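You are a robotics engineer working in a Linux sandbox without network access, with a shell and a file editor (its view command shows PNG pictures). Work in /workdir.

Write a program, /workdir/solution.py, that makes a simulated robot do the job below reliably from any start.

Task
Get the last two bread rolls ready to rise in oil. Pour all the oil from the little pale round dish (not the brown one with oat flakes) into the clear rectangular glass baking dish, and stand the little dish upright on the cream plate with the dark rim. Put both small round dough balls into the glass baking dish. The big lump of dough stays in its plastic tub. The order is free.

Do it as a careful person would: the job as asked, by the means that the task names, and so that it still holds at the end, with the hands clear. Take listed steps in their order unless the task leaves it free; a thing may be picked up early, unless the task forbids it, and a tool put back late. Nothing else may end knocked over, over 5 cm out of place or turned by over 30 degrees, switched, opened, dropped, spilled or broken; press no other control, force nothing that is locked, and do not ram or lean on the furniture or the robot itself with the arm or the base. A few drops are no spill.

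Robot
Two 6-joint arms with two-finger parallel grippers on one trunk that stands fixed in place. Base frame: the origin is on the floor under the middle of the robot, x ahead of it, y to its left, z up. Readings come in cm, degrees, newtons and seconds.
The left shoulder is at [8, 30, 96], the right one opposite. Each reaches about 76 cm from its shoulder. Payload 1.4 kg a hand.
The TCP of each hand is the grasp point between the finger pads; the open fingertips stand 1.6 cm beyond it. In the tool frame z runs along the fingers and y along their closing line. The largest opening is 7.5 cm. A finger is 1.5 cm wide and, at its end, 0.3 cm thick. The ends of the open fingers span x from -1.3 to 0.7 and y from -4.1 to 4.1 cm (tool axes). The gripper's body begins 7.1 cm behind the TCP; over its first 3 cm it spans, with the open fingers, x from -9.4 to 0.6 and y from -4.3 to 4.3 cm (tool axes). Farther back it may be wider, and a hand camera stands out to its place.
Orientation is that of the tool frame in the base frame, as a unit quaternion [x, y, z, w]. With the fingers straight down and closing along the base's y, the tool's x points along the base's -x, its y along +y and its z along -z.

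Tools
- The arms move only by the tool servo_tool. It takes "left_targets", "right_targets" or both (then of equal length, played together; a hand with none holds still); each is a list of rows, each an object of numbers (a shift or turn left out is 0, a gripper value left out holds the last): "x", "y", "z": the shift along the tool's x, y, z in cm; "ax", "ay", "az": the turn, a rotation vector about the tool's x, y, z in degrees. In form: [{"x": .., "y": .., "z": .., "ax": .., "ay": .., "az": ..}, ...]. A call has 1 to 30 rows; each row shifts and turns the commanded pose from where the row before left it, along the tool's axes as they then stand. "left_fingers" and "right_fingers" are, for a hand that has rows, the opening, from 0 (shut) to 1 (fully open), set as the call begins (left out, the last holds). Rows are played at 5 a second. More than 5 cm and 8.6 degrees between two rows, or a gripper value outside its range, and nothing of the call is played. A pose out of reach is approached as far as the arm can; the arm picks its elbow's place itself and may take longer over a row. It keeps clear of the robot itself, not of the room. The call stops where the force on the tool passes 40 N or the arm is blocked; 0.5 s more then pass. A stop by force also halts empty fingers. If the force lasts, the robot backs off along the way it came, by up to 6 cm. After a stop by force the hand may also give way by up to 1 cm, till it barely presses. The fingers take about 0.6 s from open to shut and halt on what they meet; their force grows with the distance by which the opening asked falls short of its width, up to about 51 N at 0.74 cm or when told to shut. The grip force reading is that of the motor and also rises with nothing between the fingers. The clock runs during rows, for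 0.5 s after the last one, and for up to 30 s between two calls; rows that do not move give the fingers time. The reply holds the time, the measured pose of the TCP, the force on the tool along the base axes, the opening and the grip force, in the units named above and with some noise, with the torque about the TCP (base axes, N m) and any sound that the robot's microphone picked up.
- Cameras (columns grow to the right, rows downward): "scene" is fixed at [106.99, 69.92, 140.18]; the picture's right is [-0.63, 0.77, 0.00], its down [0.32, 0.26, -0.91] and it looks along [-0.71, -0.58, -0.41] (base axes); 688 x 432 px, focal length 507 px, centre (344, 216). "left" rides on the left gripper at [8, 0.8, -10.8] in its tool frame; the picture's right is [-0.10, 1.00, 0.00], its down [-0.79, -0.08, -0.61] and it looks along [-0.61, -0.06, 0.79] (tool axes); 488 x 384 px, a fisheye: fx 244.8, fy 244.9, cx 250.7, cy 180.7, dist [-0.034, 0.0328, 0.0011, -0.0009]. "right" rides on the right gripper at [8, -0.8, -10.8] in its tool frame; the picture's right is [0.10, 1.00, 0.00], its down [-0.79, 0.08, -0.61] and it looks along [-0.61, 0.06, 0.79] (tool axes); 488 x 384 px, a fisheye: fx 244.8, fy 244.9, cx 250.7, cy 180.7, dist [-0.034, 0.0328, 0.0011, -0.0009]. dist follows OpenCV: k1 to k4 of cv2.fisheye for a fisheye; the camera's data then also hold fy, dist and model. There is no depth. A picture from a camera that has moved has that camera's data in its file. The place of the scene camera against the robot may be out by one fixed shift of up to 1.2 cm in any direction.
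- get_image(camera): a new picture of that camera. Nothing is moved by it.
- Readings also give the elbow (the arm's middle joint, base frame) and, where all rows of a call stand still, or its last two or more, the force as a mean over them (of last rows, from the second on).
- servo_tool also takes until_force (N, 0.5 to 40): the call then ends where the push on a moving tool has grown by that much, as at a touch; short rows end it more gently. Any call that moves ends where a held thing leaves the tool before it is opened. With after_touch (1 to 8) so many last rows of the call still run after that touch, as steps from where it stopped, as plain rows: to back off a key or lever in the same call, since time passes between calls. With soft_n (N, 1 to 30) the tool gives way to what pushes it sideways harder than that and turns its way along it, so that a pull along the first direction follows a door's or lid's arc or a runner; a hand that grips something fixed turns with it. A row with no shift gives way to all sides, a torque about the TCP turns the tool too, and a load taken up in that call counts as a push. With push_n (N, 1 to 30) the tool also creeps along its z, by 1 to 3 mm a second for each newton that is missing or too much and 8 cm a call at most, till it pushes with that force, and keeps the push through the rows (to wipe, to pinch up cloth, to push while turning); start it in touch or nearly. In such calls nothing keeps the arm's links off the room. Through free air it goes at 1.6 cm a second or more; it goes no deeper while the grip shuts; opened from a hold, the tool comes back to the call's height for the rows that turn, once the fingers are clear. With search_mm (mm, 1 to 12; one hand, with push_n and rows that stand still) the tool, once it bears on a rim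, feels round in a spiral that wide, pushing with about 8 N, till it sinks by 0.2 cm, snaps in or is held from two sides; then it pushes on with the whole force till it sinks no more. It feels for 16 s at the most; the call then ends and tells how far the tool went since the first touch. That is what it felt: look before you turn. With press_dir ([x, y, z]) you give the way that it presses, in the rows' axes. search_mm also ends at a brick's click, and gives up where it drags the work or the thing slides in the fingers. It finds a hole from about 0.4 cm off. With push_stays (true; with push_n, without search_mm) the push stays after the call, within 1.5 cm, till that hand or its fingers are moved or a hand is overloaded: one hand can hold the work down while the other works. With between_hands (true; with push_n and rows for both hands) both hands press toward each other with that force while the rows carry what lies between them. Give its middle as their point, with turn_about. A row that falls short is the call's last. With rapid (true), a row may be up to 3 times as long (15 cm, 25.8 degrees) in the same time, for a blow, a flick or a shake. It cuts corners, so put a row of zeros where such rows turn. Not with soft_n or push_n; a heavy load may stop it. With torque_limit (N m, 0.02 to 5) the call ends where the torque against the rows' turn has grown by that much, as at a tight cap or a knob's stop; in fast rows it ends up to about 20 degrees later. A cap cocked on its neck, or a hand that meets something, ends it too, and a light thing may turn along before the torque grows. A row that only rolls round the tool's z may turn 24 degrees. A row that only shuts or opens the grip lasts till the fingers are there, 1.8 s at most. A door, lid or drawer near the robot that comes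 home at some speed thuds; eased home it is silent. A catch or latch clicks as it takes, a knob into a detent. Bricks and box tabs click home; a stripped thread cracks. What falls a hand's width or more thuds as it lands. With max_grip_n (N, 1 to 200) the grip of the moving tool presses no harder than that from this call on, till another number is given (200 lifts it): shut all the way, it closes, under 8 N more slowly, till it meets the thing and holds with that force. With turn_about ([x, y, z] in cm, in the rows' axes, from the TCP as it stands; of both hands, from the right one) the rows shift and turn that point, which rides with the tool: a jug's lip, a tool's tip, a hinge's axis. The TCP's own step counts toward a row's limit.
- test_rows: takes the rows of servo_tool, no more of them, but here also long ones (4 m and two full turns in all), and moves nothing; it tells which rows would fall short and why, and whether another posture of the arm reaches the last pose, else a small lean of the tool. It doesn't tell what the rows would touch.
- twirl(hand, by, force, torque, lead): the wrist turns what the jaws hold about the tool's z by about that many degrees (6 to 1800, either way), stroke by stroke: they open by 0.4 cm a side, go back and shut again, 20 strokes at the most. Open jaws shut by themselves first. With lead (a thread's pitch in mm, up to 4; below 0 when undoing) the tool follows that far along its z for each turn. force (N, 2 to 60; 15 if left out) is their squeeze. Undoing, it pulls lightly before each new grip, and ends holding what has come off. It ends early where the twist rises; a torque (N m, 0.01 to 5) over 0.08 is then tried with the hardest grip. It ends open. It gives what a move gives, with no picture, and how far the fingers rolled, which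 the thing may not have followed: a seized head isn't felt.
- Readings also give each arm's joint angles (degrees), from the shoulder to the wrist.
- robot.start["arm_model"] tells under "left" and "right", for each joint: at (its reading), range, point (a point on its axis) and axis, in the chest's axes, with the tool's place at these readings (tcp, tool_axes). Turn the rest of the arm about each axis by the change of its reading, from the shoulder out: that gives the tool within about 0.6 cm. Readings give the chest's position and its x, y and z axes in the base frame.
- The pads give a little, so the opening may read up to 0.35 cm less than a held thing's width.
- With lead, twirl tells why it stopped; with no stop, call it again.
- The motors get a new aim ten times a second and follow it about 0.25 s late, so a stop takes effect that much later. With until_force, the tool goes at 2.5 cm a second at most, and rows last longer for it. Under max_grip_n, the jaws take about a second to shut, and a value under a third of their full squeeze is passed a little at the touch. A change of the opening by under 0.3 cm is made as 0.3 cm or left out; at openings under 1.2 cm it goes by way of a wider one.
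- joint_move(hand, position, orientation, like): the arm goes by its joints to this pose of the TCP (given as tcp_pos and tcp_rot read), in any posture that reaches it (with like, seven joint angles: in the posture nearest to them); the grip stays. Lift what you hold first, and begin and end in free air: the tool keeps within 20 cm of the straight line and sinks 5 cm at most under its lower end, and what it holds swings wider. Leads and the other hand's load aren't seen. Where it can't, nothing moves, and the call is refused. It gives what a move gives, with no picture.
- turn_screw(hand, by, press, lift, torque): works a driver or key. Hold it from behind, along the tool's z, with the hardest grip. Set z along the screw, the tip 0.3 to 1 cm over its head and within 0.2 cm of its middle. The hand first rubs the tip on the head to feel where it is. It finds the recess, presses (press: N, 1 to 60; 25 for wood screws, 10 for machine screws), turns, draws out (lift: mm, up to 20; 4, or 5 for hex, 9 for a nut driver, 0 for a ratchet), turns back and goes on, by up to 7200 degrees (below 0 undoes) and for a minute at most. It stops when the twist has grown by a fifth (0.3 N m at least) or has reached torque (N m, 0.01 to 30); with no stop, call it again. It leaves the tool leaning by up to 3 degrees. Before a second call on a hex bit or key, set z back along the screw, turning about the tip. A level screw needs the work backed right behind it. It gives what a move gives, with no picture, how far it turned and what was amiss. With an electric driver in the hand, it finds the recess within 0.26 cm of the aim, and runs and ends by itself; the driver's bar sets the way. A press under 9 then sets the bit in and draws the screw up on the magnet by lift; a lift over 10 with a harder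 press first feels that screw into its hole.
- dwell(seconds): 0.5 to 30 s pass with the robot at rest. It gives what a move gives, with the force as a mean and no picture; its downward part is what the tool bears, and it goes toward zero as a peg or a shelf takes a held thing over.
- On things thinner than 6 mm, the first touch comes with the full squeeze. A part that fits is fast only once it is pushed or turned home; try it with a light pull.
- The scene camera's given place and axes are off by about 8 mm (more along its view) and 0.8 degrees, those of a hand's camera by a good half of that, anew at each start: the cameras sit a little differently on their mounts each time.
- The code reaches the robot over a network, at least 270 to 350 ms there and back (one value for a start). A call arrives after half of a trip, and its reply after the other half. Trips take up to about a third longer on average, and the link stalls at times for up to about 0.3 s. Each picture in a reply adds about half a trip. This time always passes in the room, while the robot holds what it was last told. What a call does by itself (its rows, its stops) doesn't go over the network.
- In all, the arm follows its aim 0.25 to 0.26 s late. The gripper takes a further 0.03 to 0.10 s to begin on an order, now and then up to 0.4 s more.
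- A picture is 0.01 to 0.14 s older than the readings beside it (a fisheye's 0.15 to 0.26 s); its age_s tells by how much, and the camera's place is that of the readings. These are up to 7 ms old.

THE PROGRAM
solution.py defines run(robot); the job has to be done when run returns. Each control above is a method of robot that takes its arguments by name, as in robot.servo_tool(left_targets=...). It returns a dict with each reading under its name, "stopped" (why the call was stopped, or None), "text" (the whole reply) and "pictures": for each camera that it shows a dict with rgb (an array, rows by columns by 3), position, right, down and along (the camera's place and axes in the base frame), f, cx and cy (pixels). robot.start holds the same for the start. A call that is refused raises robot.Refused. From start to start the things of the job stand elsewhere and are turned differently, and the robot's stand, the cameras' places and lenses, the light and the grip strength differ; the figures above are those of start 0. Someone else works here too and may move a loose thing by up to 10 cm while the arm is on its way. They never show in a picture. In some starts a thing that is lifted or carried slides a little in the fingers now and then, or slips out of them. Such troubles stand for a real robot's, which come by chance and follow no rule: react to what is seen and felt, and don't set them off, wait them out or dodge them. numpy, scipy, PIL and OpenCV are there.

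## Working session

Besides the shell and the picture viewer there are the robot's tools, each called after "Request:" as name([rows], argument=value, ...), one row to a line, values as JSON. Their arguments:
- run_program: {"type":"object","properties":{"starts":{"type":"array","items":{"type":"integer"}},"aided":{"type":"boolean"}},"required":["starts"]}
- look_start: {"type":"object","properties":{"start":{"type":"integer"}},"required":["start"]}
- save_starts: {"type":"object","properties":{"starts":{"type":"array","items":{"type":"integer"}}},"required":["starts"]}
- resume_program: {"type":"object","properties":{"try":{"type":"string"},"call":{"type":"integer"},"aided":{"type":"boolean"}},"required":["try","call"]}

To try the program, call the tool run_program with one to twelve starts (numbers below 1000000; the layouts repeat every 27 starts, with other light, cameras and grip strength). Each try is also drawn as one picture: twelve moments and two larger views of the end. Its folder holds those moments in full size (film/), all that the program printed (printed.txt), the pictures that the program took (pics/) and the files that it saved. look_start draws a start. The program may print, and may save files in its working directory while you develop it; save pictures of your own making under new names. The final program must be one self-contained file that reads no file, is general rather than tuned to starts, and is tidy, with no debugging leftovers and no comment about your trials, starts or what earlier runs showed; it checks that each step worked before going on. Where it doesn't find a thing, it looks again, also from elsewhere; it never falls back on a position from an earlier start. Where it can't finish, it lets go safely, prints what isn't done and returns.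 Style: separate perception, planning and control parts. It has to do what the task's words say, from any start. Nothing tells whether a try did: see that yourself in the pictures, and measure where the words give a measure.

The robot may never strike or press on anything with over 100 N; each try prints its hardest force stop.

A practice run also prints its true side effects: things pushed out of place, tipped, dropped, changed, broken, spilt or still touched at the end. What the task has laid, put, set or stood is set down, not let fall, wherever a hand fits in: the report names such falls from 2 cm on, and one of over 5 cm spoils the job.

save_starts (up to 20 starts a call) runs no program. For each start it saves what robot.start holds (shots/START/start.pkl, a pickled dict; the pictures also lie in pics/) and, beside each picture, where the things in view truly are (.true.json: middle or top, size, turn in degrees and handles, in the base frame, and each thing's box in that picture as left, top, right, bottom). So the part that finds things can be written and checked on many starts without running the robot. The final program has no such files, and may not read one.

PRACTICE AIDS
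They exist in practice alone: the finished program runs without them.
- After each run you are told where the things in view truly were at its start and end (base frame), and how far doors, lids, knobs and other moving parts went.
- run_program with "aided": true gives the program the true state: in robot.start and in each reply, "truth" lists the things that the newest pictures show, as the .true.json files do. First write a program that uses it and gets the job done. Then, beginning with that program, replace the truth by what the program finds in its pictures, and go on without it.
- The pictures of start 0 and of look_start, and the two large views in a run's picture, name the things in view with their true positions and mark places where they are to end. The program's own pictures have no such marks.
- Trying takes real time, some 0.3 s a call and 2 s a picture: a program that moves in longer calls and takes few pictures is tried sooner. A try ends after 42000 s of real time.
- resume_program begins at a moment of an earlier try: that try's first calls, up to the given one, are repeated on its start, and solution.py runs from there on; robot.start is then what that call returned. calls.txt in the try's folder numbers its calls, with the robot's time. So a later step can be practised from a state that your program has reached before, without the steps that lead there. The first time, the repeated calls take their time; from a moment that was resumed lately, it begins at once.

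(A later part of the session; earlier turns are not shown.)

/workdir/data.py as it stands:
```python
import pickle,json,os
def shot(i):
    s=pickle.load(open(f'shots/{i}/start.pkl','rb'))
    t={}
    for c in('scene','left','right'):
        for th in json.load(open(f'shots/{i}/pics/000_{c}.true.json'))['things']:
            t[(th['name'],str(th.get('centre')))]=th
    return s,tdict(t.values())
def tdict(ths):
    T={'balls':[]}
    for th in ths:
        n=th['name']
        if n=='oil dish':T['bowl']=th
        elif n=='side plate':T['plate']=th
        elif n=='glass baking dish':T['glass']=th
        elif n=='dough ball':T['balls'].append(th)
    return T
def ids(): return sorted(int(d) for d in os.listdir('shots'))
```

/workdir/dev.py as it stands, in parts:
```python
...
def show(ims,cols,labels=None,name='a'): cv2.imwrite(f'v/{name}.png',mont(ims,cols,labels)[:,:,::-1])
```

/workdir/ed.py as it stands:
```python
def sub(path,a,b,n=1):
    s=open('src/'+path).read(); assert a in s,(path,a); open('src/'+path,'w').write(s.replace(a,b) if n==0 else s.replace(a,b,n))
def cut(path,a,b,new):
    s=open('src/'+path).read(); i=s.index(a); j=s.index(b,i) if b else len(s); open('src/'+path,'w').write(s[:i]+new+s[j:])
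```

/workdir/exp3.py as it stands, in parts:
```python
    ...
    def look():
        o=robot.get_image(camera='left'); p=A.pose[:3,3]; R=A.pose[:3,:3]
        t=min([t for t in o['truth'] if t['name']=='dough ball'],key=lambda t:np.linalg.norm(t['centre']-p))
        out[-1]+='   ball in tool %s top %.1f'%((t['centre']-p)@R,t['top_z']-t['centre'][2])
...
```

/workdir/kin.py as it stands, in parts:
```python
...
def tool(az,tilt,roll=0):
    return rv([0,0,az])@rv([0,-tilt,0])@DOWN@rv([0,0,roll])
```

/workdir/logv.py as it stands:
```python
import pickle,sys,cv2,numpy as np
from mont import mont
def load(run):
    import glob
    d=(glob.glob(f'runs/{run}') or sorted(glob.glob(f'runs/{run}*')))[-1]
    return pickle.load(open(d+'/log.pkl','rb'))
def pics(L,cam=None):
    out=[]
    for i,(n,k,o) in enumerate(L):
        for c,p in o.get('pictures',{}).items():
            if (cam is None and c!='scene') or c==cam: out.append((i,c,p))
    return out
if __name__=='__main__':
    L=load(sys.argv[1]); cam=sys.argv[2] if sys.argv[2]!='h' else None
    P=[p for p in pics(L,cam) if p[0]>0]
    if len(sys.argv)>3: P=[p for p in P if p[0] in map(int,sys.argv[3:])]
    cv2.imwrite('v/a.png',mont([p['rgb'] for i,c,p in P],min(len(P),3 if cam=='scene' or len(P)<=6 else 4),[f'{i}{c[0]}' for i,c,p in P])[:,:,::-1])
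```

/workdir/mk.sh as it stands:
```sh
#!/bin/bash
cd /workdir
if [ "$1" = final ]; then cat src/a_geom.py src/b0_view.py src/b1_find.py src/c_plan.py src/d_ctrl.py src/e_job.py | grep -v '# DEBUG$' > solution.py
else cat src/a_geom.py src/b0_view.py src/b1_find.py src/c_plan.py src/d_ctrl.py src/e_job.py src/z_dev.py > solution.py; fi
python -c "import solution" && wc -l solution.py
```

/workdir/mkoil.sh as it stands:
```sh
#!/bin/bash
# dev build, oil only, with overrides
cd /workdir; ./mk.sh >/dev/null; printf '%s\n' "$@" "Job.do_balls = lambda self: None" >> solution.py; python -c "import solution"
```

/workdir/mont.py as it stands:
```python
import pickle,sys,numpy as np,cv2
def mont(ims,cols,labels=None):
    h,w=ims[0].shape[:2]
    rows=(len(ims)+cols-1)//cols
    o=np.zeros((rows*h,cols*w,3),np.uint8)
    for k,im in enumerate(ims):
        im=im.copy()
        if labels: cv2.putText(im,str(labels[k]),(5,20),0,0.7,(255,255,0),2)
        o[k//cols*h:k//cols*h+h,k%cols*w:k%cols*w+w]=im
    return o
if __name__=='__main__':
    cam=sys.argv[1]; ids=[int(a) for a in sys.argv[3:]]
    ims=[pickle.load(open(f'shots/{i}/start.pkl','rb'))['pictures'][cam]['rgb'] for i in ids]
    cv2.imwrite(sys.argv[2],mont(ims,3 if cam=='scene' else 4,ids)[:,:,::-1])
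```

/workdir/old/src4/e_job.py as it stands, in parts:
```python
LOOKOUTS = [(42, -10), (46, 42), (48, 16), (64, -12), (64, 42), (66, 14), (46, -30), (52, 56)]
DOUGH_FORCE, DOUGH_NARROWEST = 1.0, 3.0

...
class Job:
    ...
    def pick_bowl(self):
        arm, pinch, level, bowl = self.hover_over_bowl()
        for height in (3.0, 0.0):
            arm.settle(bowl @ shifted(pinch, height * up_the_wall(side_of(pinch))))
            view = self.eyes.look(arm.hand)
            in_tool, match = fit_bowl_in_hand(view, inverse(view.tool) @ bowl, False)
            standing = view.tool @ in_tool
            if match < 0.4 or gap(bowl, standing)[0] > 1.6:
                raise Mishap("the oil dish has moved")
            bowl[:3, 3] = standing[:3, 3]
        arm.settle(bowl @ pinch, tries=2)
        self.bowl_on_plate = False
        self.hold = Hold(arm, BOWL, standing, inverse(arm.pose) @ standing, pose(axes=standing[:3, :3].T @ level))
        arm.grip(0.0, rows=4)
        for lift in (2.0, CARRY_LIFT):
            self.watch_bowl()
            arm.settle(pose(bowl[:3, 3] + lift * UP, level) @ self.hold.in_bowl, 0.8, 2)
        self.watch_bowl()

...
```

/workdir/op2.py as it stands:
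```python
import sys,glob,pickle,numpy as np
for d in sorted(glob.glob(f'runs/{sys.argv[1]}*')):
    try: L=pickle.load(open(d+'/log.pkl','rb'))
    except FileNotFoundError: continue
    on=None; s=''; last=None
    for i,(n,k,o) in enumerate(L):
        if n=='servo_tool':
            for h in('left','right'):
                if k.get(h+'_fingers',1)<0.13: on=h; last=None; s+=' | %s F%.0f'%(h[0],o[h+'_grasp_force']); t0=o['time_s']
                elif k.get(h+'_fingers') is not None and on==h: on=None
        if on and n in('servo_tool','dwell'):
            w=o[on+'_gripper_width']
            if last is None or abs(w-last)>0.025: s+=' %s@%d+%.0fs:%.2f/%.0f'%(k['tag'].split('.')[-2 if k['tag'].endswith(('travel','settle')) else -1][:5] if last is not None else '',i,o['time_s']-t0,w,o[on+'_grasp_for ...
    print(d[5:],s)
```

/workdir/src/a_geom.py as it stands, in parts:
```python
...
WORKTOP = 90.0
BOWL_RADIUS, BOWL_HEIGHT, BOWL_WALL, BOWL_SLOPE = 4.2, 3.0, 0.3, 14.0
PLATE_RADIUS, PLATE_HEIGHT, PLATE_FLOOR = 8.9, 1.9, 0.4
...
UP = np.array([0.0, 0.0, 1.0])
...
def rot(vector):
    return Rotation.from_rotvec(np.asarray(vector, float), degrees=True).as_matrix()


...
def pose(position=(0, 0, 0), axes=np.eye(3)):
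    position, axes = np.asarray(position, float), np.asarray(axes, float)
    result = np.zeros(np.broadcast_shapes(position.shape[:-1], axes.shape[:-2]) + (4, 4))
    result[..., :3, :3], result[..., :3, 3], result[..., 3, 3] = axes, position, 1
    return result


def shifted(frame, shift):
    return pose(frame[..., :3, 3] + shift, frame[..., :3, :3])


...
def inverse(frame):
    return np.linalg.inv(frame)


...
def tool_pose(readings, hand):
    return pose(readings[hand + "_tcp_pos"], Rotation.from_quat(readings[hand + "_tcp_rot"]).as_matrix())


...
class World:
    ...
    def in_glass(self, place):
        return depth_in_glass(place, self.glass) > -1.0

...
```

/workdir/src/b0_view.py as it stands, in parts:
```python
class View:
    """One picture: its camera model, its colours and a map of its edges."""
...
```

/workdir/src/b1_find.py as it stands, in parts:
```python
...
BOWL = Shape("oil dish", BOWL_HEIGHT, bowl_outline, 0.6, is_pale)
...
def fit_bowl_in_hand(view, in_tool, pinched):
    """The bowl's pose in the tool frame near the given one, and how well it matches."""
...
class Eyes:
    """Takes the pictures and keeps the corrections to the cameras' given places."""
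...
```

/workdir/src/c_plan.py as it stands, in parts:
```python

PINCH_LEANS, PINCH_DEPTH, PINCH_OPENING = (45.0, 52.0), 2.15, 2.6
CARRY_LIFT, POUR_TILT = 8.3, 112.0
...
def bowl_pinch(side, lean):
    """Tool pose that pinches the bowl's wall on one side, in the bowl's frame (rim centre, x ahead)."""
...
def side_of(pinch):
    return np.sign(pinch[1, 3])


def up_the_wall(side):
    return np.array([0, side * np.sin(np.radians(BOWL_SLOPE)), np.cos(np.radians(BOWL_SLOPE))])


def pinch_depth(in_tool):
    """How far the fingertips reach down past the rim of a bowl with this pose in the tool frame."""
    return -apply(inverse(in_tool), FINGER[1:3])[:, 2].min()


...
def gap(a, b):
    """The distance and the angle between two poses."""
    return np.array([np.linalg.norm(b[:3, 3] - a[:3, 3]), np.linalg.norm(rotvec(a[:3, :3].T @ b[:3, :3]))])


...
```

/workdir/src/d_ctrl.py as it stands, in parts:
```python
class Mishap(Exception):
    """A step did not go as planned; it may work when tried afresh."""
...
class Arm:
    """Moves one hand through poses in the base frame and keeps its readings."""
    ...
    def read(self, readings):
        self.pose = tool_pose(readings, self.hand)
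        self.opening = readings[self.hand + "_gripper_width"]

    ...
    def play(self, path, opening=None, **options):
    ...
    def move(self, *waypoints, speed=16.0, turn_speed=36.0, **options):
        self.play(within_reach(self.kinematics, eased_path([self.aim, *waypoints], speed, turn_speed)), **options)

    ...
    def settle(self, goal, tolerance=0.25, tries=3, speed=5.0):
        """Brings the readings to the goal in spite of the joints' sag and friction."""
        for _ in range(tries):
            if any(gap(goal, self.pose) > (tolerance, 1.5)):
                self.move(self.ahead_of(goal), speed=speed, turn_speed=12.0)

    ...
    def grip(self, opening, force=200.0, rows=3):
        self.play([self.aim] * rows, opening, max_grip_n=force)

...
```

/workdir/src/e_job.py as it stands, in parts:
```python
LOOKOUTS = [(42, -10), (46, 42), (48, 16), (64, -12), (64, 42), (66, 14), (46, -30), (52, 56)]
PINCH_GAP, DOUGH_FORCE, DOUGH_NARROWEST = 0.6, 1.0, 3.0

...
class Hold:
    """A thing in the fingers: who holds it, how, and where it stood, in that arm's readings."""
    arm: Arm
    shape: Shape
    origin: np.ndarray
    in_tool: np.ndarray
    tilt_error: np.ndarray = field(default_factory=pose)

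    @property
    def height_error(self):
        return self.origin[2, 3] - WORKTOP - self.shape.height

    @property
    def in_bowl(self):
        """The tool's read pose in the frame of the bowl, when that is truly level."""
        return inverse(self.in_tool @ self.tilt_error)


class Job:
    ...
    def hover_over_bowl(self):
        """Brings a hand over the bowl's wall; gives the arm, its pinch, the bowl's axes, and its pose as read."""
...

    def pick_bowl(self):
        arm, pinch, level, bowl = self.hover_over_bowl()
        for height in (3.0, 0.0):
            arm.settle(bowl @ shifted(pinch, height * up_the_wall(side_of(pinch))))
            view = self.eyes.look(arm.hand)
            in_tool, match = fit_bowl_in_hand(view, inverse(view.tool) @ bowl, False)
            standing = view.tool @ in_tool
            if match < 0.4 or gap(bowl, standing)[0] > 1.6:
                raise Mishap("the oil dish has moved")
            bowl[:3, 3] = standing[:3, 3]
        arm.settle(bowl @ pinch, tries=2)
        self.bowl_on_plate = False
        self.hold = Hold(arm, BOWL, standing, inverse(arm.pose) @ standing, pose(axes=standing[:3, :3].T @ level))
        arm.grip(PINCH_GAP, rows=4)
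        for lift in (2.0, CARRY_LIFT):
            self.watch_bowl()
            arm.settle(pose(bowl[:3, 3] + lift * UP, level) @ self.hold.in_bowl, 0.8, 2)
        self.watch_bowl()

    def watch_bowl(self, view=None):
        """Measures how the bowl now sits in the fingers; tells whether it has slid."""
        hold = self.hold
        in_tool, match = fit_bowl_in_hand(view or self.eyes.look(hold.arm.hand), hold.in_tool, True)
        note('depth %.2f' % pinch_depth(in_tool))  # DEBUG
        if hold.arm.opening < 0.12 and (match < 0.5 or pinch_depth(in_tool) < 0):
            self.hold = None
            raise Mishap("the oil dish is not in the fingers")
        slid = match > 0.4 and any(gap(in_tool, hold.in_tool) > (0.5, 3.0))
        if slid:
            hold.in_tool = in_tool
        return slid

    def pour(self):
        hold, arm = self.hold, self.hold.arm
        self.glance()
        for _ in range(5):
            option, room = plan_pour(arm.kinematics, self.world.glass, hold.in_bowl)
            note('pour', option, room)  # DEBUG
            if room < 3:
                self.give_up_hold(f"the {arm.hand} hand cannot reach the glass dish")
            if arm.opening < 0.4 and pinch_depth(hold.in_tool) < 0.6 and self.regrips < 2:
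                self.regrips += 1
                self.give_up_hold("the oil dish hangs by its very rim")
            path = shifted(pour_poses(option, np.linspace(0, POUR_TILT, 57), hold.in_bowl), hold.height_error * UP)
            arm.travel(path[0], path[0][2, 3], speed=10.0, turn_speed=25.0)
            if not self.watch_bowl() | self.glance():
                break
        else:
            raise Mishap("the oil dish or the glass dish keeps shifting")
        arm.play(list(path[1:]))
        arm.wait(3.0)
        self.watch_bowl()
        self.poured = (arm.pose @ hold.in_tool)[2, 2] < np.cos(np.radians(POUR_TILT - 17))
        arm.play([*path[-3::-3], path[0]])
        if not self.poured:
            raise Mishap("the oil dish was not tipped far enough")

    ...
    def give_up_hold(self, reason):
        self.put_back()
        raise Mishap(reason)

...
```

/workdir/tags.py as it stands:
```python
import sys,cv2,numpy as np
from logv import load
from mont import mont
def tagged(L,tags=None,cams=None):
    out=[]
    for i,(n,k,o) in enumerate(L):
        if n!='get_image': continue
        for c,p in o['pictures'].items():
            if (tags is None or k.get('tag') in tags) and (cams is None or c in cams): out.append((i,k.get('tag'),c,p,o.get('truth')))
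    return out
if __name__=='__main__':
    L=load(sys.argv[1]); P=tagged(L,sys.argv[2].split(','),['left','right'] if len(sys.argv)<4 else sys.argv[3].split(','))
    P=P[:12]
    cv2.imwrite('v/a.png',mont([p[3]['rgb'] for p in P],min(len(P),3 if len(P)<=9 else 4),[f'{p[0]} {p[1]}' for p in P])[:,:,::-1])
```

```bash
cd /workdir && cat > exp4.py <<'E'


np.set_printoptions(precision=2, suppress=True, linewidth=200)
def note(*a): pass
def run(robot):
    A=Arm(robot,HAND); out=[]
    eyes=Eyes.__new__(Eyes); eyes.robot=robot; eyes.mounts={HAND:(np.array(GIVEN),np.array(TRUE))}
    pinch=bowl_pinch(SIDE,45.0); in_tool=inverse(pinch); up=(A.pose@in_tool)[:3,:3]@up_the_wall(SIDE)
    A.aim=np.array(AIM)
    for k in range(17):
        A.grip(0.0,rows=4); w=A.opening
        o=robot.get_image(camera=HAND); t=[t for t in o['truth'] if t['name']=='oil dish'][0]
        view=View(o['pictures'][HAND]); g,tr=eyes.mounts[HAND]; view.hand,view.tool=HAND,view.frame@inverse(g); view.frame=view.tool@tr
        it,m=fit_bowl_in_hand(view,in_tool,True)
        out.append('z %.2f w %.2f depth %.2f (m %.2f) bowl %s tilt %s'%(A.pose[2,3],w,pinch_depth(it),m,t['centre'],t['tilt']))
        if w<0.05: break
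        if m>0.45: in_tool=it
        A.grip(2.0,rows=2)
        A.move(shifted(A.aim,0.16*up),speed=3); in_tool=inverse(shifted(A.pose,0.12*up))@A.pose@in_tool
    print('\n'.join(out))
E
cat > mkexp4.py <<'E'
import sys,pickle,re,subprocess,numpy as np
subprocess.run('./mk.sh >/dev/null',shell=True)
import solution as S
run,call,hand,side=sys.argv[1],int(sys.argv[2]),sys.argv[3],int(sys.argv[4])
L=pickle.load(open(f'runs/{run}/log.pkl','rb'))
class R: start=L[0][2]
g,t=S.Eyes(R).mounts[hand]
aim=S.tool_pose(L[0][2],hand)
for n,k,o in L[1:call+1]:
    for r in k.get(hand+'_targets') or []: aim=aim@S.pose([r['x'],r['y'],r['z']],S.rot([r['ax'],r['ay'],r['az']]))
print(aim[:3,3],L[call][2][hand+'_tcp_pos'])
src=''.join(open('src/'+f).read() for f in('a_geom.py','b0_view.py','b1_find.py','c_plan.py','d_ctrl.py'))
open('solution.py','w').write(src+f'HAND,SIDE,GIVEN,TRUE,AIM={hand!r},{side},{g.tolist()},{t.tolist()},{aim.tolist()}\n'+open(sys.argv[5]).read())
E
grep ratings runs/023_start25/dbg.txt | head -1; sed -n 21,25p runs/023_start25/calls.txt; python mkexp4.py 023_start25 23 left -1 exp4.py
```

```text
ratings {'l-1/45': 15.1, 'l-1/52': 13.3, 'l+1/45': 13.8, 'l+1/52': 12.5, 'r-1/45': 14.7, 'r-1/52': 13.4, 'r+1/45': 14.8, 'r+1/52': 13.3}
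21 43.9 s get_image
22 46.2 s servo_tool
23 46.6 s get_image
24 48.7 s servo_tool
25 49.0 s get_imageTraceback (most recent call last):
  File "/workdir/mkexp4.py", line 11, in <module>
    print(aim[:3,3],L[call][2][hand+'_tcp_pos'])
                    ~~~~~~~~~~^^^^^^^^^^^^^^^^^
KeyError: 'left_tcp_pos'
```

```bash
cd /workdir && sed -i 's/L\[call\]\[2\]\[hand/L[call-1][2][hand/' mkexp4.py && python mkexp4.py 023_start25 23 left -1 exp4.py; python - <<'E'
import pickle
L=pickle.load(open('/workdir/runs/023_start25/log.pkl','rb')); print(L[23][2].keys())
E
```

```text
[41.75 -1.55 91.96] [41.76, -1.72, 92.5]
dict_keys(['stopped', 'text', 'taken', 'truth', 'pictures'])
```

Request:
resume_program(try="023_start25", call=22, aided=true)

```text
start 25: the program ran to its end; ended at 135 s after 68 calls; force stops 0; side effects: none; picture: runs/025_start25/film.png
truly, at the start (base frame, cm): oil dish middle [45.1, 0.7, 91.5], turned 170.0 degrees; glass baking dish middle [56.0, 20.0, 92.7], turned 0.0 degrees; side plate middle [62.0, -5.0, 90.9], turned -90.0 degrees; dough ball middle [60.9, 41.1, 91.5]; glass dish top [56.0, 20.0, 90.5], turned 0.0 degrees; dough ball middle [48.0, 40.9, 91.5]; right bench cupboard drawer middle [60.0, -30.0, 77.9], slid to 0.0 (shut 0.0, open 47.5); middle bench cupboard drawer middle [60.0, 30.0, 77.9], slid to 0.0 (shut 0.0, open 47.5)
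truly, at the end (base frame, cm): oil dish middle [44.9, 1.1, 91.5], turned -166.0 degrees; glass baking dish middle [56.0, 20.0, 92.7], turned 0.0 degrees; side plate middle [62.0, -5.0, 90.9], turned -90.0 degrees; dough ball middle [60.9, 41.1, 91.5]; glass dish top [56.0, 20.0, 90.5], turned 0.0 degrees; dough ball middle [48.0, 40.9, 91.5]; right bench cupboard drawer middle [60.0, -30.0, 77.9], slid to 0.0 (shut 0.0, open 47.5); middle bench cupboard drawer middle [60.0, 30.0, 77.9], slid to 0.0 (shut 0.0, open 47.5)
truly, parts that move: right bench cupboard drawer slides from 0 (shut) to 475 (open) mm: 0 at the start, 0 to 0 on the way, 0 at the end; middle bench cupboard drawer slides from 0 (shut) to 475 (open) mm: 0 at the start, 0 to 0 on the way, 0 at the end
z 92.52 w 1.08 depth 2.12 (m 0.53) bowl [45.1, 0.6, 91.6] tilt 2
z 92.66 w 1.05 depth 2.14 (m 0.54) bowl [45.2, 0.7, 91.6] tilt 3
z 93.10 w 0.94 depth 2.06 (m 0.55) bowl [45.2, 0.8, 91.7] tilt 6
z 92.99 w 0.84 depth 1.77 (m 0.56) bowl [45.2, 0.8, 91.6] tilt 2
z 92.92 w 0.84 depth 1.77 (m 0.58) bowl [45.2, 0.8, 91.5] tilt 1
z 92.84 w 0.91 depth 1.87 (m 0.53) bowl [45.1, 0.8, 91.5] tilt 1
z 92.86 w 0.91 depth 1.82 (m 0.53) bowl [45.1, 0.8, 91.5] tilt 0
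z 92.81 w 0.94 depth 1.86 (m 0.54) bowl [45.1, 0.8, 91.5] tilt 1
z 92.85 w 0.94 depth 1.76 (m 0.55) bowl [45.1, 0.9, 91.5] tilt 1
z 92.88 w 0.91 depth 1.74 (m 0.56) bowl [45.1, 0.9, 91.5] tilt 0
z 92.88 w 0.94 depth 1.78 (m 0.56) bowl [45.0, 0.9, 91.5] tilt 1
z 92.99 w 0.88 depth 1.60 (m 0.57) bowl [45.0, 1.0, 91.5] tilt 1
z 93.13 w 0.77 depth 1.53 (m 0.62) bowl [44.9, 1.2, 91.6] tilt 3
z 93.25 w 0.66 depth 1.41 (m 0.63) bowl [44.9, 1.2, 91.7] tilt 4
z 93.53 w 0.38 depth 1.03 (m 0.62) bowl [45.0, 1.1, 91.6] tilt 1
z 93.63 w 0.38 depth 1.01 (m 0.60) bowl [44.9, 1.1, 91.5] tilt 0
z 93.70 w 0.35 depth 0.97 (m 0.62) bowl [44.9, 1.0, 91.5] tilt 0
```

```bash
cd /workdir && cat pv.py | head -40; python - <<'E'
from PIL import Image
import glob
fs=[glob.glob('/workdir/runs/020_start63/pics/*%d*left*.png'%i) for i in (19,21)]
print(sorted(glob.glob('/workdir/runs/020_start63/pics/*.png'))[:20])
E
```

```text
# pv.py RUN i j k ...   montage of logged pictures
from dev import *
L=pickle.load(open(glob.glob('runs/'+sys.argv[1])[0]+'/log.pkl','rb')); ims=[];lab=[]
zoom='z' in sys.argv
for i in [int(a) for a in sys.argv[2:] if a!='z']:
    for c,p in L[i][2]['pictures'].items():
        im=p['rgb']
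        im=cv2.resize(im[60:250,150:350],None,fx=2,fy=2,interpolation=cv2.INTER_CUBIC) if zoom else cv2.resize(im,(488,384)) if len(sys.argv)>4 else im
        ims.append(im);lab.append('%d %s'%(i,L[i][1].get('tag','').split('.')[-1]))
show(ims,min(len(ims),4),lab)
['/workdir/runs/020_start63/pics/000_left.png', '/workdir/runs/020_start63/pics/000_right.png', '/workdir/runs/020_start63/pics/000_scene.png', '/workdir/runs/020_start63/pics/004_scene.png', '/workdir/runs/020_start63/pics/007_right.png', '/workdir/runs/020_start63/pics/008_scene.png', '/workdir/runs/020_start63/pics/009_scene.png', '/workdir/runs/020_start63/pics/011_right.png', '/workdir/runs/020_start63/pics/012_scene.png', '/workdir/runs/020_start63/pics/013_scene.png', '/workdir/runs/020_start63/pics/014_scene.png', '/workdir/runs/020_start63/pics/019_left.png', '/workdir/runs/020_start63/pics/020_scene.png', '/workdir/runs/020_start63/pics/021_scene.png', '/workdir/runs/020_start63/pics/023_left.png', '/workdir/runs/020_start63/pics/026_left.png', '/workdir/runs/020_start63/pics/029_scene.png', '/workdir/runs/020_start63/pics/032_right.png', '/workdir/runs/020_start63/pics/033_scene.png', '/workdir/runs/020_start63/pics/034_scene.png']
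```

```bash
cd /workdir && python - <<'E'
from dev import *
def g(r,i): return list(pickle.load(open(f'runs/{r}/log.pkl','rb'))[i][2]['pictures'].values())[0]['rgb']
ims=[g('020_start63',19),g('020_start63',21),g('020_start25',60),g('020_start31',28),g('024_start61',41),g('024_start61',43)]
show([cv2.resize(i,(488,384)) for i in ims],3,['63 #19','63 #21','25 #60','31 #28','61 #41','61 #43'])
E
grep -A28 "PIC #38" runs/024_start61/dbg.txt | cut -c1-200 | grep -v "^detect"
```

```text
PIC #38 right do_oil.pour.watch_bowl dough [48.0, 35.9, 91.5]|dough [60.9, 36.1, 91.5]|glass [52.5, 14.8, 92.7]|oil d [48.5, 15.0, 104.9] tilt 109|side  [62.0, -10.0, 90.9]
bowl in hand 0.65 [ 0.02  0.   -0.21  1.62 -4.78]
depth 1.97
  right t=83.4 aim [ 53.67   8.67 100.64] lag [-0.25 -0.13 -0.06] [-0.5 -0.1  0.6] open 0.65 F [4.7, 2.8, 2.1] stopped in row 20 (right hand): the held thing left the tool; the commanded pose is now t
MISHAP stopped in row 20 (right hand): the held thing left the tool; the commanded pose is now the measured one
  wait open 0.65
PIC #41 right _run_code.recover.watch_bowl dough [48.0, 35.9, 91.5]|dough [60.9, 36.1, 91.5]|glass [52.5, 14.8, 92.7]|oil d [53.8, 14.2, 92.0]|side  [62.0, -10.0, 90.9]
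bowl in hand 0.21 [ 0.   -0.18  0.58  3.79 -6.12]
depth 1.26
PIC #42 right do_oil.stand_bowl_on_plate.watch_bowl dough [48.0, 35.9, 91.5]|dough [60.9, 36.1, 91.5]|glass [52.5, 14.8, 92.7]|oil d [53.8, 14.2, 92.0]|side  [62.0, -10.0, 90.9]
bowl in hand 0.28 [ 0.46 -0.31  1.57 -3.17 -0.02]
depth 0.66
PIC #43 scene do_oil.stand_bowl_on_plate.glance dough [48.0, 35.9, 91.5]|dough [60.9, 36.1, 91.5]|glass [52.5, 14.8, 92.7]|oil d [53.8, 14.2, 92.0]|side  [62.0, -10.0, 90.9]
  right t=90.4 aim [ 61.89 -13.87 101.02] lag [-0.14 -0.03  0.13] [ 0.  -0.2 -0.3] open 0.65 F [-8.9, -0.9, -3.2] 
PIC #45 scene do_oil.stand_bowl_on_plate.glance dough [48.0, 35.9, 91.5]|dough [60.9, 36.1, 91.5]|glass [52.5, 14.8, 92.7]|oil d [53.8, 14.2, 92.0]|side  [62.0, -10.0, 90.9]
  right t=93.5 aim [ 61.89 -13.87  96.72] lag [ 0.01 -0.11 -0.38] [-0.3  0.6 -0.4] open 0.65 F [4.9, 0.6, 2.5] 
PIC #47 right _run_code.do_oil.stand_bowl_on_plate dough [48.0, 35.9, 91.5]|dough [60.9, 36.1, 91.5]|glass [52.5, 14.8, 92.7]|oil d [53.8, 14.2, 92.0]|side  [62.0, -10.0, 90.9]
bowl in hand 0.25 [-0.41 -0.24  0.14  2.62  3.98]
depth 1.88
PIC #48 scene do_oil.stand_bowl_on_plate.glance dough [48.0, 35.9, 91.5]|dough [60.9, 36.1, 91.5]|glass [52.5, 14.8, 92.7]|oil d [53.8, 14.2, 92.0]|side  [62.0, -10.0, 90.9]
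  right t=97.5 aim [ 61.85 -14.04  94.15] lag [-0.11 -0.04 -0.8 ] [-0.5  0.8  0. ] open 0.65 F [7.3, 2.7, 1.0] 
  right t=99.0 aim [ 61.97 -14.11  93.55] lag [-0.15  0.03 -0.58] [-0.3  0.8  0.1] open 0.65 F [6.4, 2.0, 0.1] 
```

View /workdir/v/a.png

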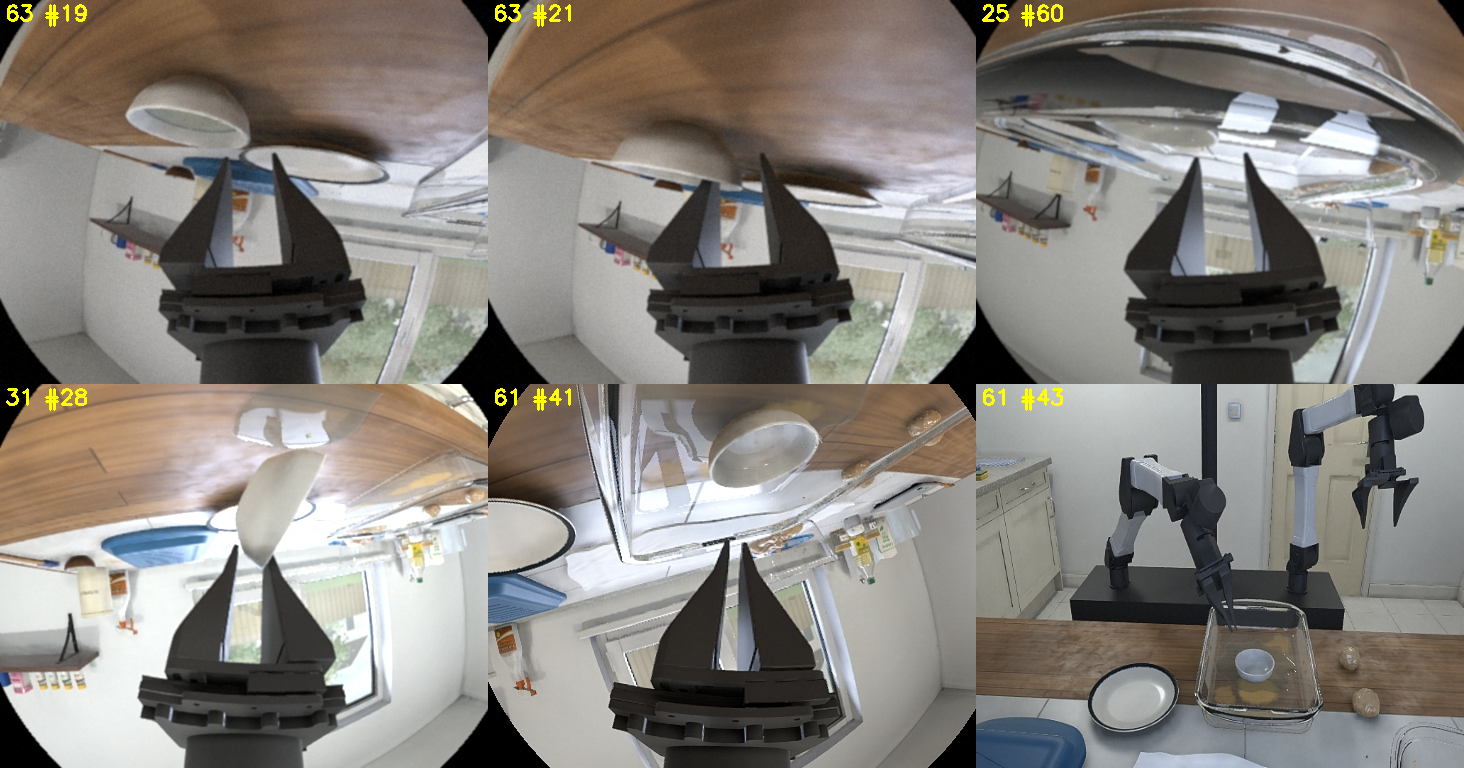

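```bash
cd /workdir && python - <<'E'
from ed import *
sub('e_job.py','arm.grip(PINCH_GAP, rows=4)','arm.grip(0.0, rows=4)')
sub('e_job.py','PINCH_GAP, DOUGH_FORCE, DOUGH_NARROWEST = 0.6, 1.0, 3.0','DOUGH_FORCE, DOUGH_NARROWEST = 1.0, 3.0')
sub('e_job.py','''            if match < 0.4 or gap(bowl, standing)[0] > 1.6:
                raise Mishap("the oil dish has moved")
            bowl[:3, 3] = standing[:3, 3]
''','''            if match < 0.4 or gap(bowl, standing)[0] > 0.8 + 0.3 * height:
                if height > 0 and not self.world.in_glass(self.world.bowl):
                    raise Mishap("the oil dish has moved")
                standing = bowl.copy()
            bowl[:3, 3] = standing[:3, 3]
''')
E
./mkoil.sh "PINCH_DEPTH=0.75" "BOWL_SLOPE=12.0"
```

```text
(no output)
```

Request:
run_program(starts=[61,63,77,25,31,22,11,70], aided=true)

```text
start 61: the program ran to its end; ended at 117 s after 57 calls; force stops 0; side effects: none; picture: runs/026_start61/film.png
truly, at the start (base frame, cm): oil dish middle [40.5, -10.7, 91.5], turned 40.0 degrees; glass baking dish middle [52.5, 14.8, 92.7], turned 178.0 degrees; side plate middle [62.0, -10.0, 90.9], turned -90.0 degrees; dough ball middle [60.9, 36.1, 91.5]; glass dish top [52.5, 14.8, 90.5], turned 178.0 degrees; dough ball middle [48.0, 35.9, 91.5]; right bench cupboard drawer middle [60.0, -35.0, 77.9], slid to 0.0 (shut 0.0, open 47.5); middle bench cupboard drawer middle [60.0, 25.0, 77.9], slid to 0.0 (shut 0.0, open 47.5)
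truly, at the end (base frame, cm): oil dish middle [62.4, -10.0, 91.9], turned 20.0 degrees; glass baking dish middle [52.5, 14.8, 92.7], turned 178.0 degrees; side plate middle [62.0, -10.0, 90.9], turned -90.0 degrees; dough ball middle [60.9, 36.1, 91.5]; glass dish top [52.5, 14.8, 90.5], turned 178.0 degrees; dough ball middle [48.0, 35.9, 91.5]
truly, parts that move: right bench cupboard drawer slides from 0 (shut) to 475 (open) mm: 0 at the start, 0 to 0 on the way, 0 at the end; middle bench cupboard drawer slides from 0 (shut) to 475 (open) mm: 0 at the start, 0 to 0 on the way, 0 at the end
Not done: only 0 of the 2 dough balls are seen in the glass dish

start 63: the program ran to its end; ended at 138 s after 63 calls; force stops 0; side effects: none; picture: runs/026_start63/film.png
truly, at the start (base frame, cm): oil dish middle [41.2, -5.2, 91.5], turned -102.0 degrees; glass baking dish middle [50.0, 23.8, 92.7], turned 179.0 degrees; side plate middle [57.0, 0.0, 90.9], turned -90.0 degrees; dough ball middle [55.9, 46.1, 91.5]; glass dish top [50.0, 23.8, 90.5], turned 179.0 degrees; dough ball middle [43.0, 45.9, 91.5]; middle bench cupboard drawer middle [55.0, 35.0, 77.9], slid to 0.0 (shut 0.0, open 47.5)
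truly, at the end (base frame, cm): oil dish middle [57.2, -0.1, 91.9], turned -59.0 degrees; glass baking dish middle [50.0, 23.8, 92.7], turned 179.0 degrees; side plate middle [57.0, 0.0, 90.9], turned -90.0 degrees; dough ball middle [55.9, 46.1, 91.5]; glass dish top [50.0, 23.8, 90.5], turned 179.0 degrees; dough ball middle [43.0, 45.9, 91.5]; middle bench cupboard drawer middle [55.0, 35.0, 77.9], slid to 0.0 (shut 0.0, open 47.5)
truly, parts that move: middle bench cupboard drawer slides from 0 (shut) to 475 (open) mm: 0 at the start, 0 to 0 on the way, 0 at the end; right bench cupboard drawer slides from 0 (shut) to 475 (open) mm: 0 at the start, 0 to 0 on the way, 0 at the end
Not done: only 0 of the 2 dough balls are seen in the glass dish

start 77: the program ran to its end; ended at 138 s after 58 calls; force stops 0; side effects: none; picture: runs/026_start77/film.png
truly, at the start (base frame, cm): oil dish middle [45.2, -2.5, 91.5], turned 5.0 degrees; glass baking dish middle [54.9, 24.7, 92.7], turned 2.0 degrees; side plate middle [62.0, 0.0, 90.9], turned -90.0 degrees; dough ball middle [60.9, 46.1, 91.5]; glass dish top [54.9, 24.7, 90.5], turned 2.0 degrees; dough ball middle [48.0, 45.9, 91.5]; right bench cupboard drawer middle [60.0, -25.0, 77.9], slid to 0.0 (shut 0.0, open 47.5)
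truly, at the end (base frame, cm): oil dish middle [62.2, -0.1, 91.9], turned 24.0 degrees; glass baking dish middle [54.9, 24.7, 92.7], turned 2.0 degrees; side plate middle [62.0, 0.0, 90.9], turned -90.0 degrees; dough ball middle [60.9, 46.1, 91.5]; glass dish top [54.9, 24.7, 90.5], turned 2.0 degrees; dough ball middle [48.0, 45.9, 91.5]
truly, parts that move: right bench cupboard drawer slides from 0 (shut) to 475 (open) mm: 0 at the start, 0 to 0 on the way, 0 at the end; middle bench cupboard drawer slides from 0 (shut) to 475 (open) mm: 0 at the start, 0 to 0 on the way, 0 at the end
Not done: only 0 of the 2 dough balls are seen in the glass dish

start 25: the program ran to its end; ended at 133 s after 61 calls; force stops 0; side effects: none; picture: runs/026_start25/film.png
truly, at the start (base frame, cm): oil dish middle [45.1, 0.7, 91.5], turned 170.0 degrees; glass baking dish middle [56.0, 20.0, 92.7], turned 0.0 degrees; side plate middle [62.0, -5.0, 90.9], turned -90.0 degrees; dough ball middle [60.9, 41.1, 91.5]; glass dish top [56.0, 20.0, 90.5], turned 0.0 degrees; dough ball middle [48.0, 40.9, 91.5]; right bench cupboard drawer middle [60.0, -30.0, 77.9], slid to 0.0 (shut 0.0, open 47.5); middle bench cupboard drawer middle [60.0, 30.0, 77.9], slid to 0.0 (shut 0.0, open 47.5)
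truly, at the end (base frame, cm): oil dish middle [60.6, -4.2, 91.9], turned 175.0 degrees; glass baking dish middle [56.0, 20.0, 92.7], turned 0.0 degrees; side plate middle [62.0, -5.0, 90.9], turned -90.0 degrees; dough ball middle [60.9, 41.1, 91.5]; glass dish top [56.0, 20.0, 90.5], turned 0.0 degrees; dough ball middle [48.0, 40.9, 91.5]
truly, parts that move: right bench cupboard drawer slides from 0 (shut) to 475 (open) mm: 0 at the start, 0 to 0 on the way, 0 at the end; middle bench cupboard drawer slides from 0 (shut) to 475 (open) mm: 0 at the start, 0 to 0 on the way, 0 at the end
Not done: only 0 of the 2 dough balls are seen in the glass dish

start 31: the program ran to its end; ended at 117 s after 61 calls; force stops 0; side effects: none; picture: runs/026_start31/film.png
truly, at the start (base frame, cm): oil dish middle [39.4, -14.9, 91.5], turned -123.0 degrees; glass baking dish middle [52.6, 15.8, 92.7], turned 2.0 degrees; side plate middle [62.0, -10.0, 90.9], turned -90.0 degrees; dough ball middle [60.9, 36.1, 91.5]; glass dish top [52.6, 15.8, 90.5], turned 2.0 degrees; dough ball middle [48.0, 35.9, 91.5]; right bench cupboard drawer middle [60.0, -35.0, 77.9], slid to 0.0 (shut 0.0, open 47.5); middle bench cupboard drawer middle [60.0, 25.0, 77.9], slid to 0.0 (shut 0.0, open 47.5)
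truly, at the end (base frame, cm): oil dish middle [61.8, -10.2, 91.9], turned -139.0 degrees; glass baking dish middle [52.6, 15.8, 92.7], turned 2.0 degrees; side plate middle [62.0, -10.0, 90.9], turned -90.0 degrees; dough ball middle [60.9, 36.1, 91.5]; glass dish top [52.6, 15.8, 90.5], turned 2.0 degrees; dough ball middle [48.0, 35.9, 91.5]
truly, parts that move: right bench cupboard drawer slides from 0 (shut) to 475 (open) mm: 0 at the start, 0 to 0 on the way, 0 at the end; middle bench cupboard drawer slides from 0 (shut) to 475 (open) mm: 0 at the start, 0 to 0 on the way, 0 at the end
Not done: only 0 of the 2 dough balls are seen in the glass dish

start 22: the program ran to its end; ended at 133 s after 62 calls; force stops 0; side effects: none; picture: runs/026_start22/film.png
truly, at the start (base frame, cm): oil dish middle [44.1, -7.0, 91.5], turned 20.0 degrees; glass baking dish middle [50.3, 23.2, 92.7], turned 4.0 degrees; side plate middle [62.0, -5.0, 90.9], turned -90.0 degrees; dough ball middle [60.9, 41.1, 91.5]; glass dish top [50.3, 23.2, 90.5], turned 4.0 degrees; dough ball middle [48.0, 40.9, 91.5]; right bench cupboard drawer middle [60.0, -30.0, 77.9], slid to 0.0 (shut 0.0, open 47.5)
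truly, at the end (base frame, cm): oil dish middle [61.6, -4.9, 91.9], turned 45.0 degrees; glass baking dish middle [50.3, 23.2, 92.7], turned 4.0 degrees; side plate middle [62.0, -5.0, 90.9], turned -90.0 degrees; dough ball middle [60.9, 41.1, 91.5]; glass dish top [50.3, 23.2, 90.5], turned 4.0 degrees; dough ball middle [48.0, 40.9, 91.5]
truly, parts that move: right bench cupboard drawer slides from 0 (shut) to 475 (open) mm: 0 at the start, 0 to 0 on the way, 0 at the end; middle bench cupboard drawer slides from 0 (shut) to 475 (open) mm: 0 at the start, 0 to 0 on the way, 0 at the end
Not done: only 0 of the 2 dough balls are seen in the glass dish

start 11: the program ran to its end; ended at 138 s after 60 calls; force stops 0; side effects: none; picture: runs/026_start11/film.png
truly, at the start (base frame, cm): oil dish middle [40.1, -11.2, 91.5], turned -37.0 degrees; glass baking dish middle [56.0, 20.0, 92.7], turned 0.0 degrees; side plate middle [62.0, -5.0, 90.9], turned -90.0 degrees; dough ball middle [60.9, 41.1, 91.5]; glass dish top [56.0, 20.0, 90.5], turned 0.0 degrees; dough ball middle [48.0, 40.9, 91.5]; right bench cupboard drawer middle [60.0, -30.0, 77.9], slid to 0.0 (shut 0.0, open 47.5); middle bench cupboard drawer middle [60.0, 30.0, 77.9], slid to 0.0 (shut 0.0, open 47.5)
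truly, at the end (base frame, cm): oil dish middle [62.0, -4.9, 91.9], turned 7.0 degrees; glass baking dish middle [56.0, 20.0, 92.7], turned 0.0 degrees; side plate middle [62.0, -5.0, 90.9], turned -90.0 degrees; dough ball middle [60.9, 41.1, 91.5]; glass dish top [56.0, 20.0, 90.5], turned 0.0 degrees; dough ball middle [48.0, 40.9, 91.5]
truly, parts that move: right bench cupboard drawer slides from 0 (shut) to 475 (open) mm: 0 at the start, 0 to 0 on the way, 0 at the end; middle bench cupboard drawer slides from 0 (shut) to 475 (open) mm: 0 at the start, 0 to 0 on the way, 0 at the end
Not done: only 0 of the 2 dough balls are seen in the glass dish

start 70: the program ran to its end; ended at 140 s after 61 calls; force stops 0; side effects: none; picture: runs/026_start70/film.png
truly, at the start (base frame, cm): oil dish middle [46.0, -1.0, 91.5], turned 97.0 degrees; glass baking dish middle [52.7, 29.3, 92.7], turned -180.0 degrees; side plate middle [62.0, 0.0, 90.9], turned -90.0 degrees; dough ball middle [60.9, 46.1, 91.5]; glass dish top [52.7, 29.3, 90.5], turned -180.0 degrees; dough ball middle [48.0, 45.9, 91.5]; right bench cupboard drawer middle [60.0, -25.0, 77.9], slid to 0.0 (shut 0.0, open 47.5)
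truly, at the end (base frame, cm): oil dish middle [61.7, 0.0, 91.9], turned 118.0 degrees; glass baking dish middle [52.7, 29.3, 92.7], turned -180.0 degrees; side plate middle [62.0, 0.0, 90.9], turned -90.0 degrees; dough ball middle [60.9, 46.1, 91.5]; glass dish top [52.7, 29.3, 90.5], turned -180.0 degrees; dough ball middle [48.0, 45.9, 91.5]
truly, parts that move: right bench cupboard drawer slides from 0 (shut) to 475 (open) mm: 0 at the start, 0 to 0 on the way, 0 at the end; middle bench cupboard drawer slides from 0 (shut) to 475 (open) mm: 0 at the start, 0 to 0 on the way, 0 at the end
Not done: only 0 of the 2 dough balls are seen in the glass dish
```

```bash
cd /workdir; python op2.py 026; for d in runs/026*; do echo $d $(grep -h "^depth" $d/dbg.txt | cut -c7-); done
```

```text
026_start11  | l F55 @25+0s:0.23/55
026_start22  | l F58 @25+0s:0.17/58
026_start25  | l F54 @25+0s:0.38/54
026_start31  | r F57 @23+0s:0.33/57 pick_@28+8s:0.30/58 pour@38+32s:0.27/57 stand@44+47s:0.24/57
026_start61  | r F55 @22+0s:0.17/55
026_start63  | l F52 @24+0s:0.31/52 pour@39+34s:0.21/51
026_start70  | l F51 @26+0s:0.38/51 pour@38+31s:0.35/51
026_start77  | l F52 @23+0s:0.31/52 pour@35+30s:0.27/52 wait@36+34s:0.23/52
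runs/026_start11 0.77 0.77 0.68 0.65 0.70 0.66 0.62
runs/026_start22 0.58 0.55 0.55 0.62 0.65 0.62 0.66 0.60
runs/026_start25 0.85 0.78 0.82 0.84 0.84 0.80 0.77
runs/026_start31 1.00 1.08 1.01 0.97 0.95 1.09 0.96 0.91
runs/026_start61 0.70 0.72 0.71 0.71 0.73 0.73 0.71
runs/026_start63 0.92 0.74 1.01 0.98 0.97 0.76 0.83 0.78
runs/026_start70 0.85 0.90 0.83 0.88 0.82 0.83 0.89
runs/026_start77 0.92 0.92 0.89 0.93 0.84 0.89 0.83
```

```bash
cd /workdir && python - <<'E'
from ed import *
sub('c_plan.py','(45.0, 52.0), 2.15, 2.6','(45.0, 52.0), 0.85, 2.6')
sub('a_geom.py','0.3, 14.0','0.3, 12.0')
cut('e_job.py','    def pick_bowl(self):','    def watch_bowl(self','''    def lower_onto_wall(self, arm, pinch, bowl):
        """Takes the open fingers down astride the wall by sight; gives the bowl's pose as last seen."""
        for height in (3.0, 0.0):
            arm.settle(bowl @ shifted(pinch, height * up_the_wall(side_of(pinch))))
            view = self.eyes.look(arm.hand)
            in_tool, match = fit_bowl_in_hand(view, inverse(view.tool) @ bowl, False)
            standing = view.tool @ in_tool
            if match < 0.4 or gap(bowl, standing)[0] > 0.8 + 0.3 * height:
                if height > 0 and not self.world.in_glass(self.world.bowl):
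                    raise Mishap("the oil dish has moved")
                standing = bowl
            bowl = pose(standing[:3, 3], bowl[:3, :3])
        arm.settle(bowl @ pinch, tries=2)
        return standing

    def pick_bowl(self):
        """Pinches the top of the wall, which is straight; lower down the squeeze would wedge the bowl out."""
        arm, pinch, level, bowl = self.hover_over_bowl()
        self.bowl_on_plate = False
        for tries_left in (2, 1, 0):
            standing = self.lower_onto_wall(arm, pinch, bowl)
            bowl[:3, 3] = standing[:3, 3]
            self.hold = Hold(arm, BOWL, standing, inverse(arm.pose) @ standing, pose(axes=standing[:3, :3].T @ level))
            arm.grip(0.0, rows=4)
            self.watch_bowl()
            too_deep, too_shallow = arm.opening > WIDEST_PINCH, self.hold.depth < PINCH_DEPTH - 0.25
            if not (tries_left and (too_deep or too_shallow)):
                break
            arm.grip(PINCH_OPENING, rows=2)
            self.hold, pinch = None, shifted(pinch, (0.3 if too_deep else -0.25) * up_the_wall(side_of(pinch)))
        for lift in (2.0, CARRY_LIFT):
            arm.settle(pose(bowl[:3, 3] + lift * UP, level) @ self.hold.in_bowl, 0.8, 2)
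            self.watch_bowl()
            if self.hold.depth < LEAST_DEPTH and self.regrips < 3:
                self.regrips += 1
                self.give_up_hold("the oil dish hangs by its very rim")

''')
sub('e_job.py','''            if arm.opening < 0.4 and pinch_depth(hold.in_tool) < 0.6 and self.regrips < 2:
                self.regrips += 1
                self.give_up_hold("the oil dish hangs by its very rim")
''','')
sub('e_job.py','''        if hold.arm.opening < 0.12 and (match < 0.5 or pinch_depth(in_tool) < 0):
            self.hold = None
            raise Mishap("the oil dish is not in the fingers")
''','''        if match > 0.4:
            hold.depth = pinch_depth(in_tool)
        if hold.arm.opening < 0.08 and (match < 0.5 or hold.depth < 0):
            self.hold = None
            raise Mishap("the oil dish is not in the fingers")
''')
sub('e_job.py','''    tilt_error: np.ndarray = field(default_factory=pose)
''','''    tilt_error: np.ndarray = field(default_factory=pose)
    depth: float = PINCH_DEPTH
''')
sub('e_job.py','DOUGH_FORCE, DOUGH_NARROWEST = 1.0, 3.0','WIDEST_PINCH, LEAST_DEPTH = 0.5, 0.45\nDOUGH_FORCE, DOUGH_NARROWEST = 1.0, 3.0')
sub('e_job.py','arm.play([*path[-3::-3], path[0]])','arm.play(list(path[np.round(28 * (1 + np.cos(np.linspace(0, np.pi, 27)[1:]))).astype(int)]))')
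E
cat ed.py; ./mk.sh; sed -n '/def pick_bowl/,/def stand_bowl/p' src/e_job.py | head -5
```

```text
def sub(path,a,b,n=1):
    s=open('src/'+path).read(); assert a in s,(path,a); open('src/'+path,'w').write(s.replace(a,b) if n==0 else s.replace(a,b,n))
def cut(path,a,b,new):
    s=open('src/'+path).read(); i=s.index(a); j=s.index(b,i) if b else len(s); open('src/'+path,'w').write(s[:i]+new+s[j:])
1344 solution.py
    def pick_bowl(self):
        """Pinches the top of the wall, which is straight; lower down the squeeze would wedge the bowl out."""
        arm, pinch, level, bowl = self.hover_over_bowl()
        self.bowl_on_plate = False
        for tries_left in (2, 1, 0):
```

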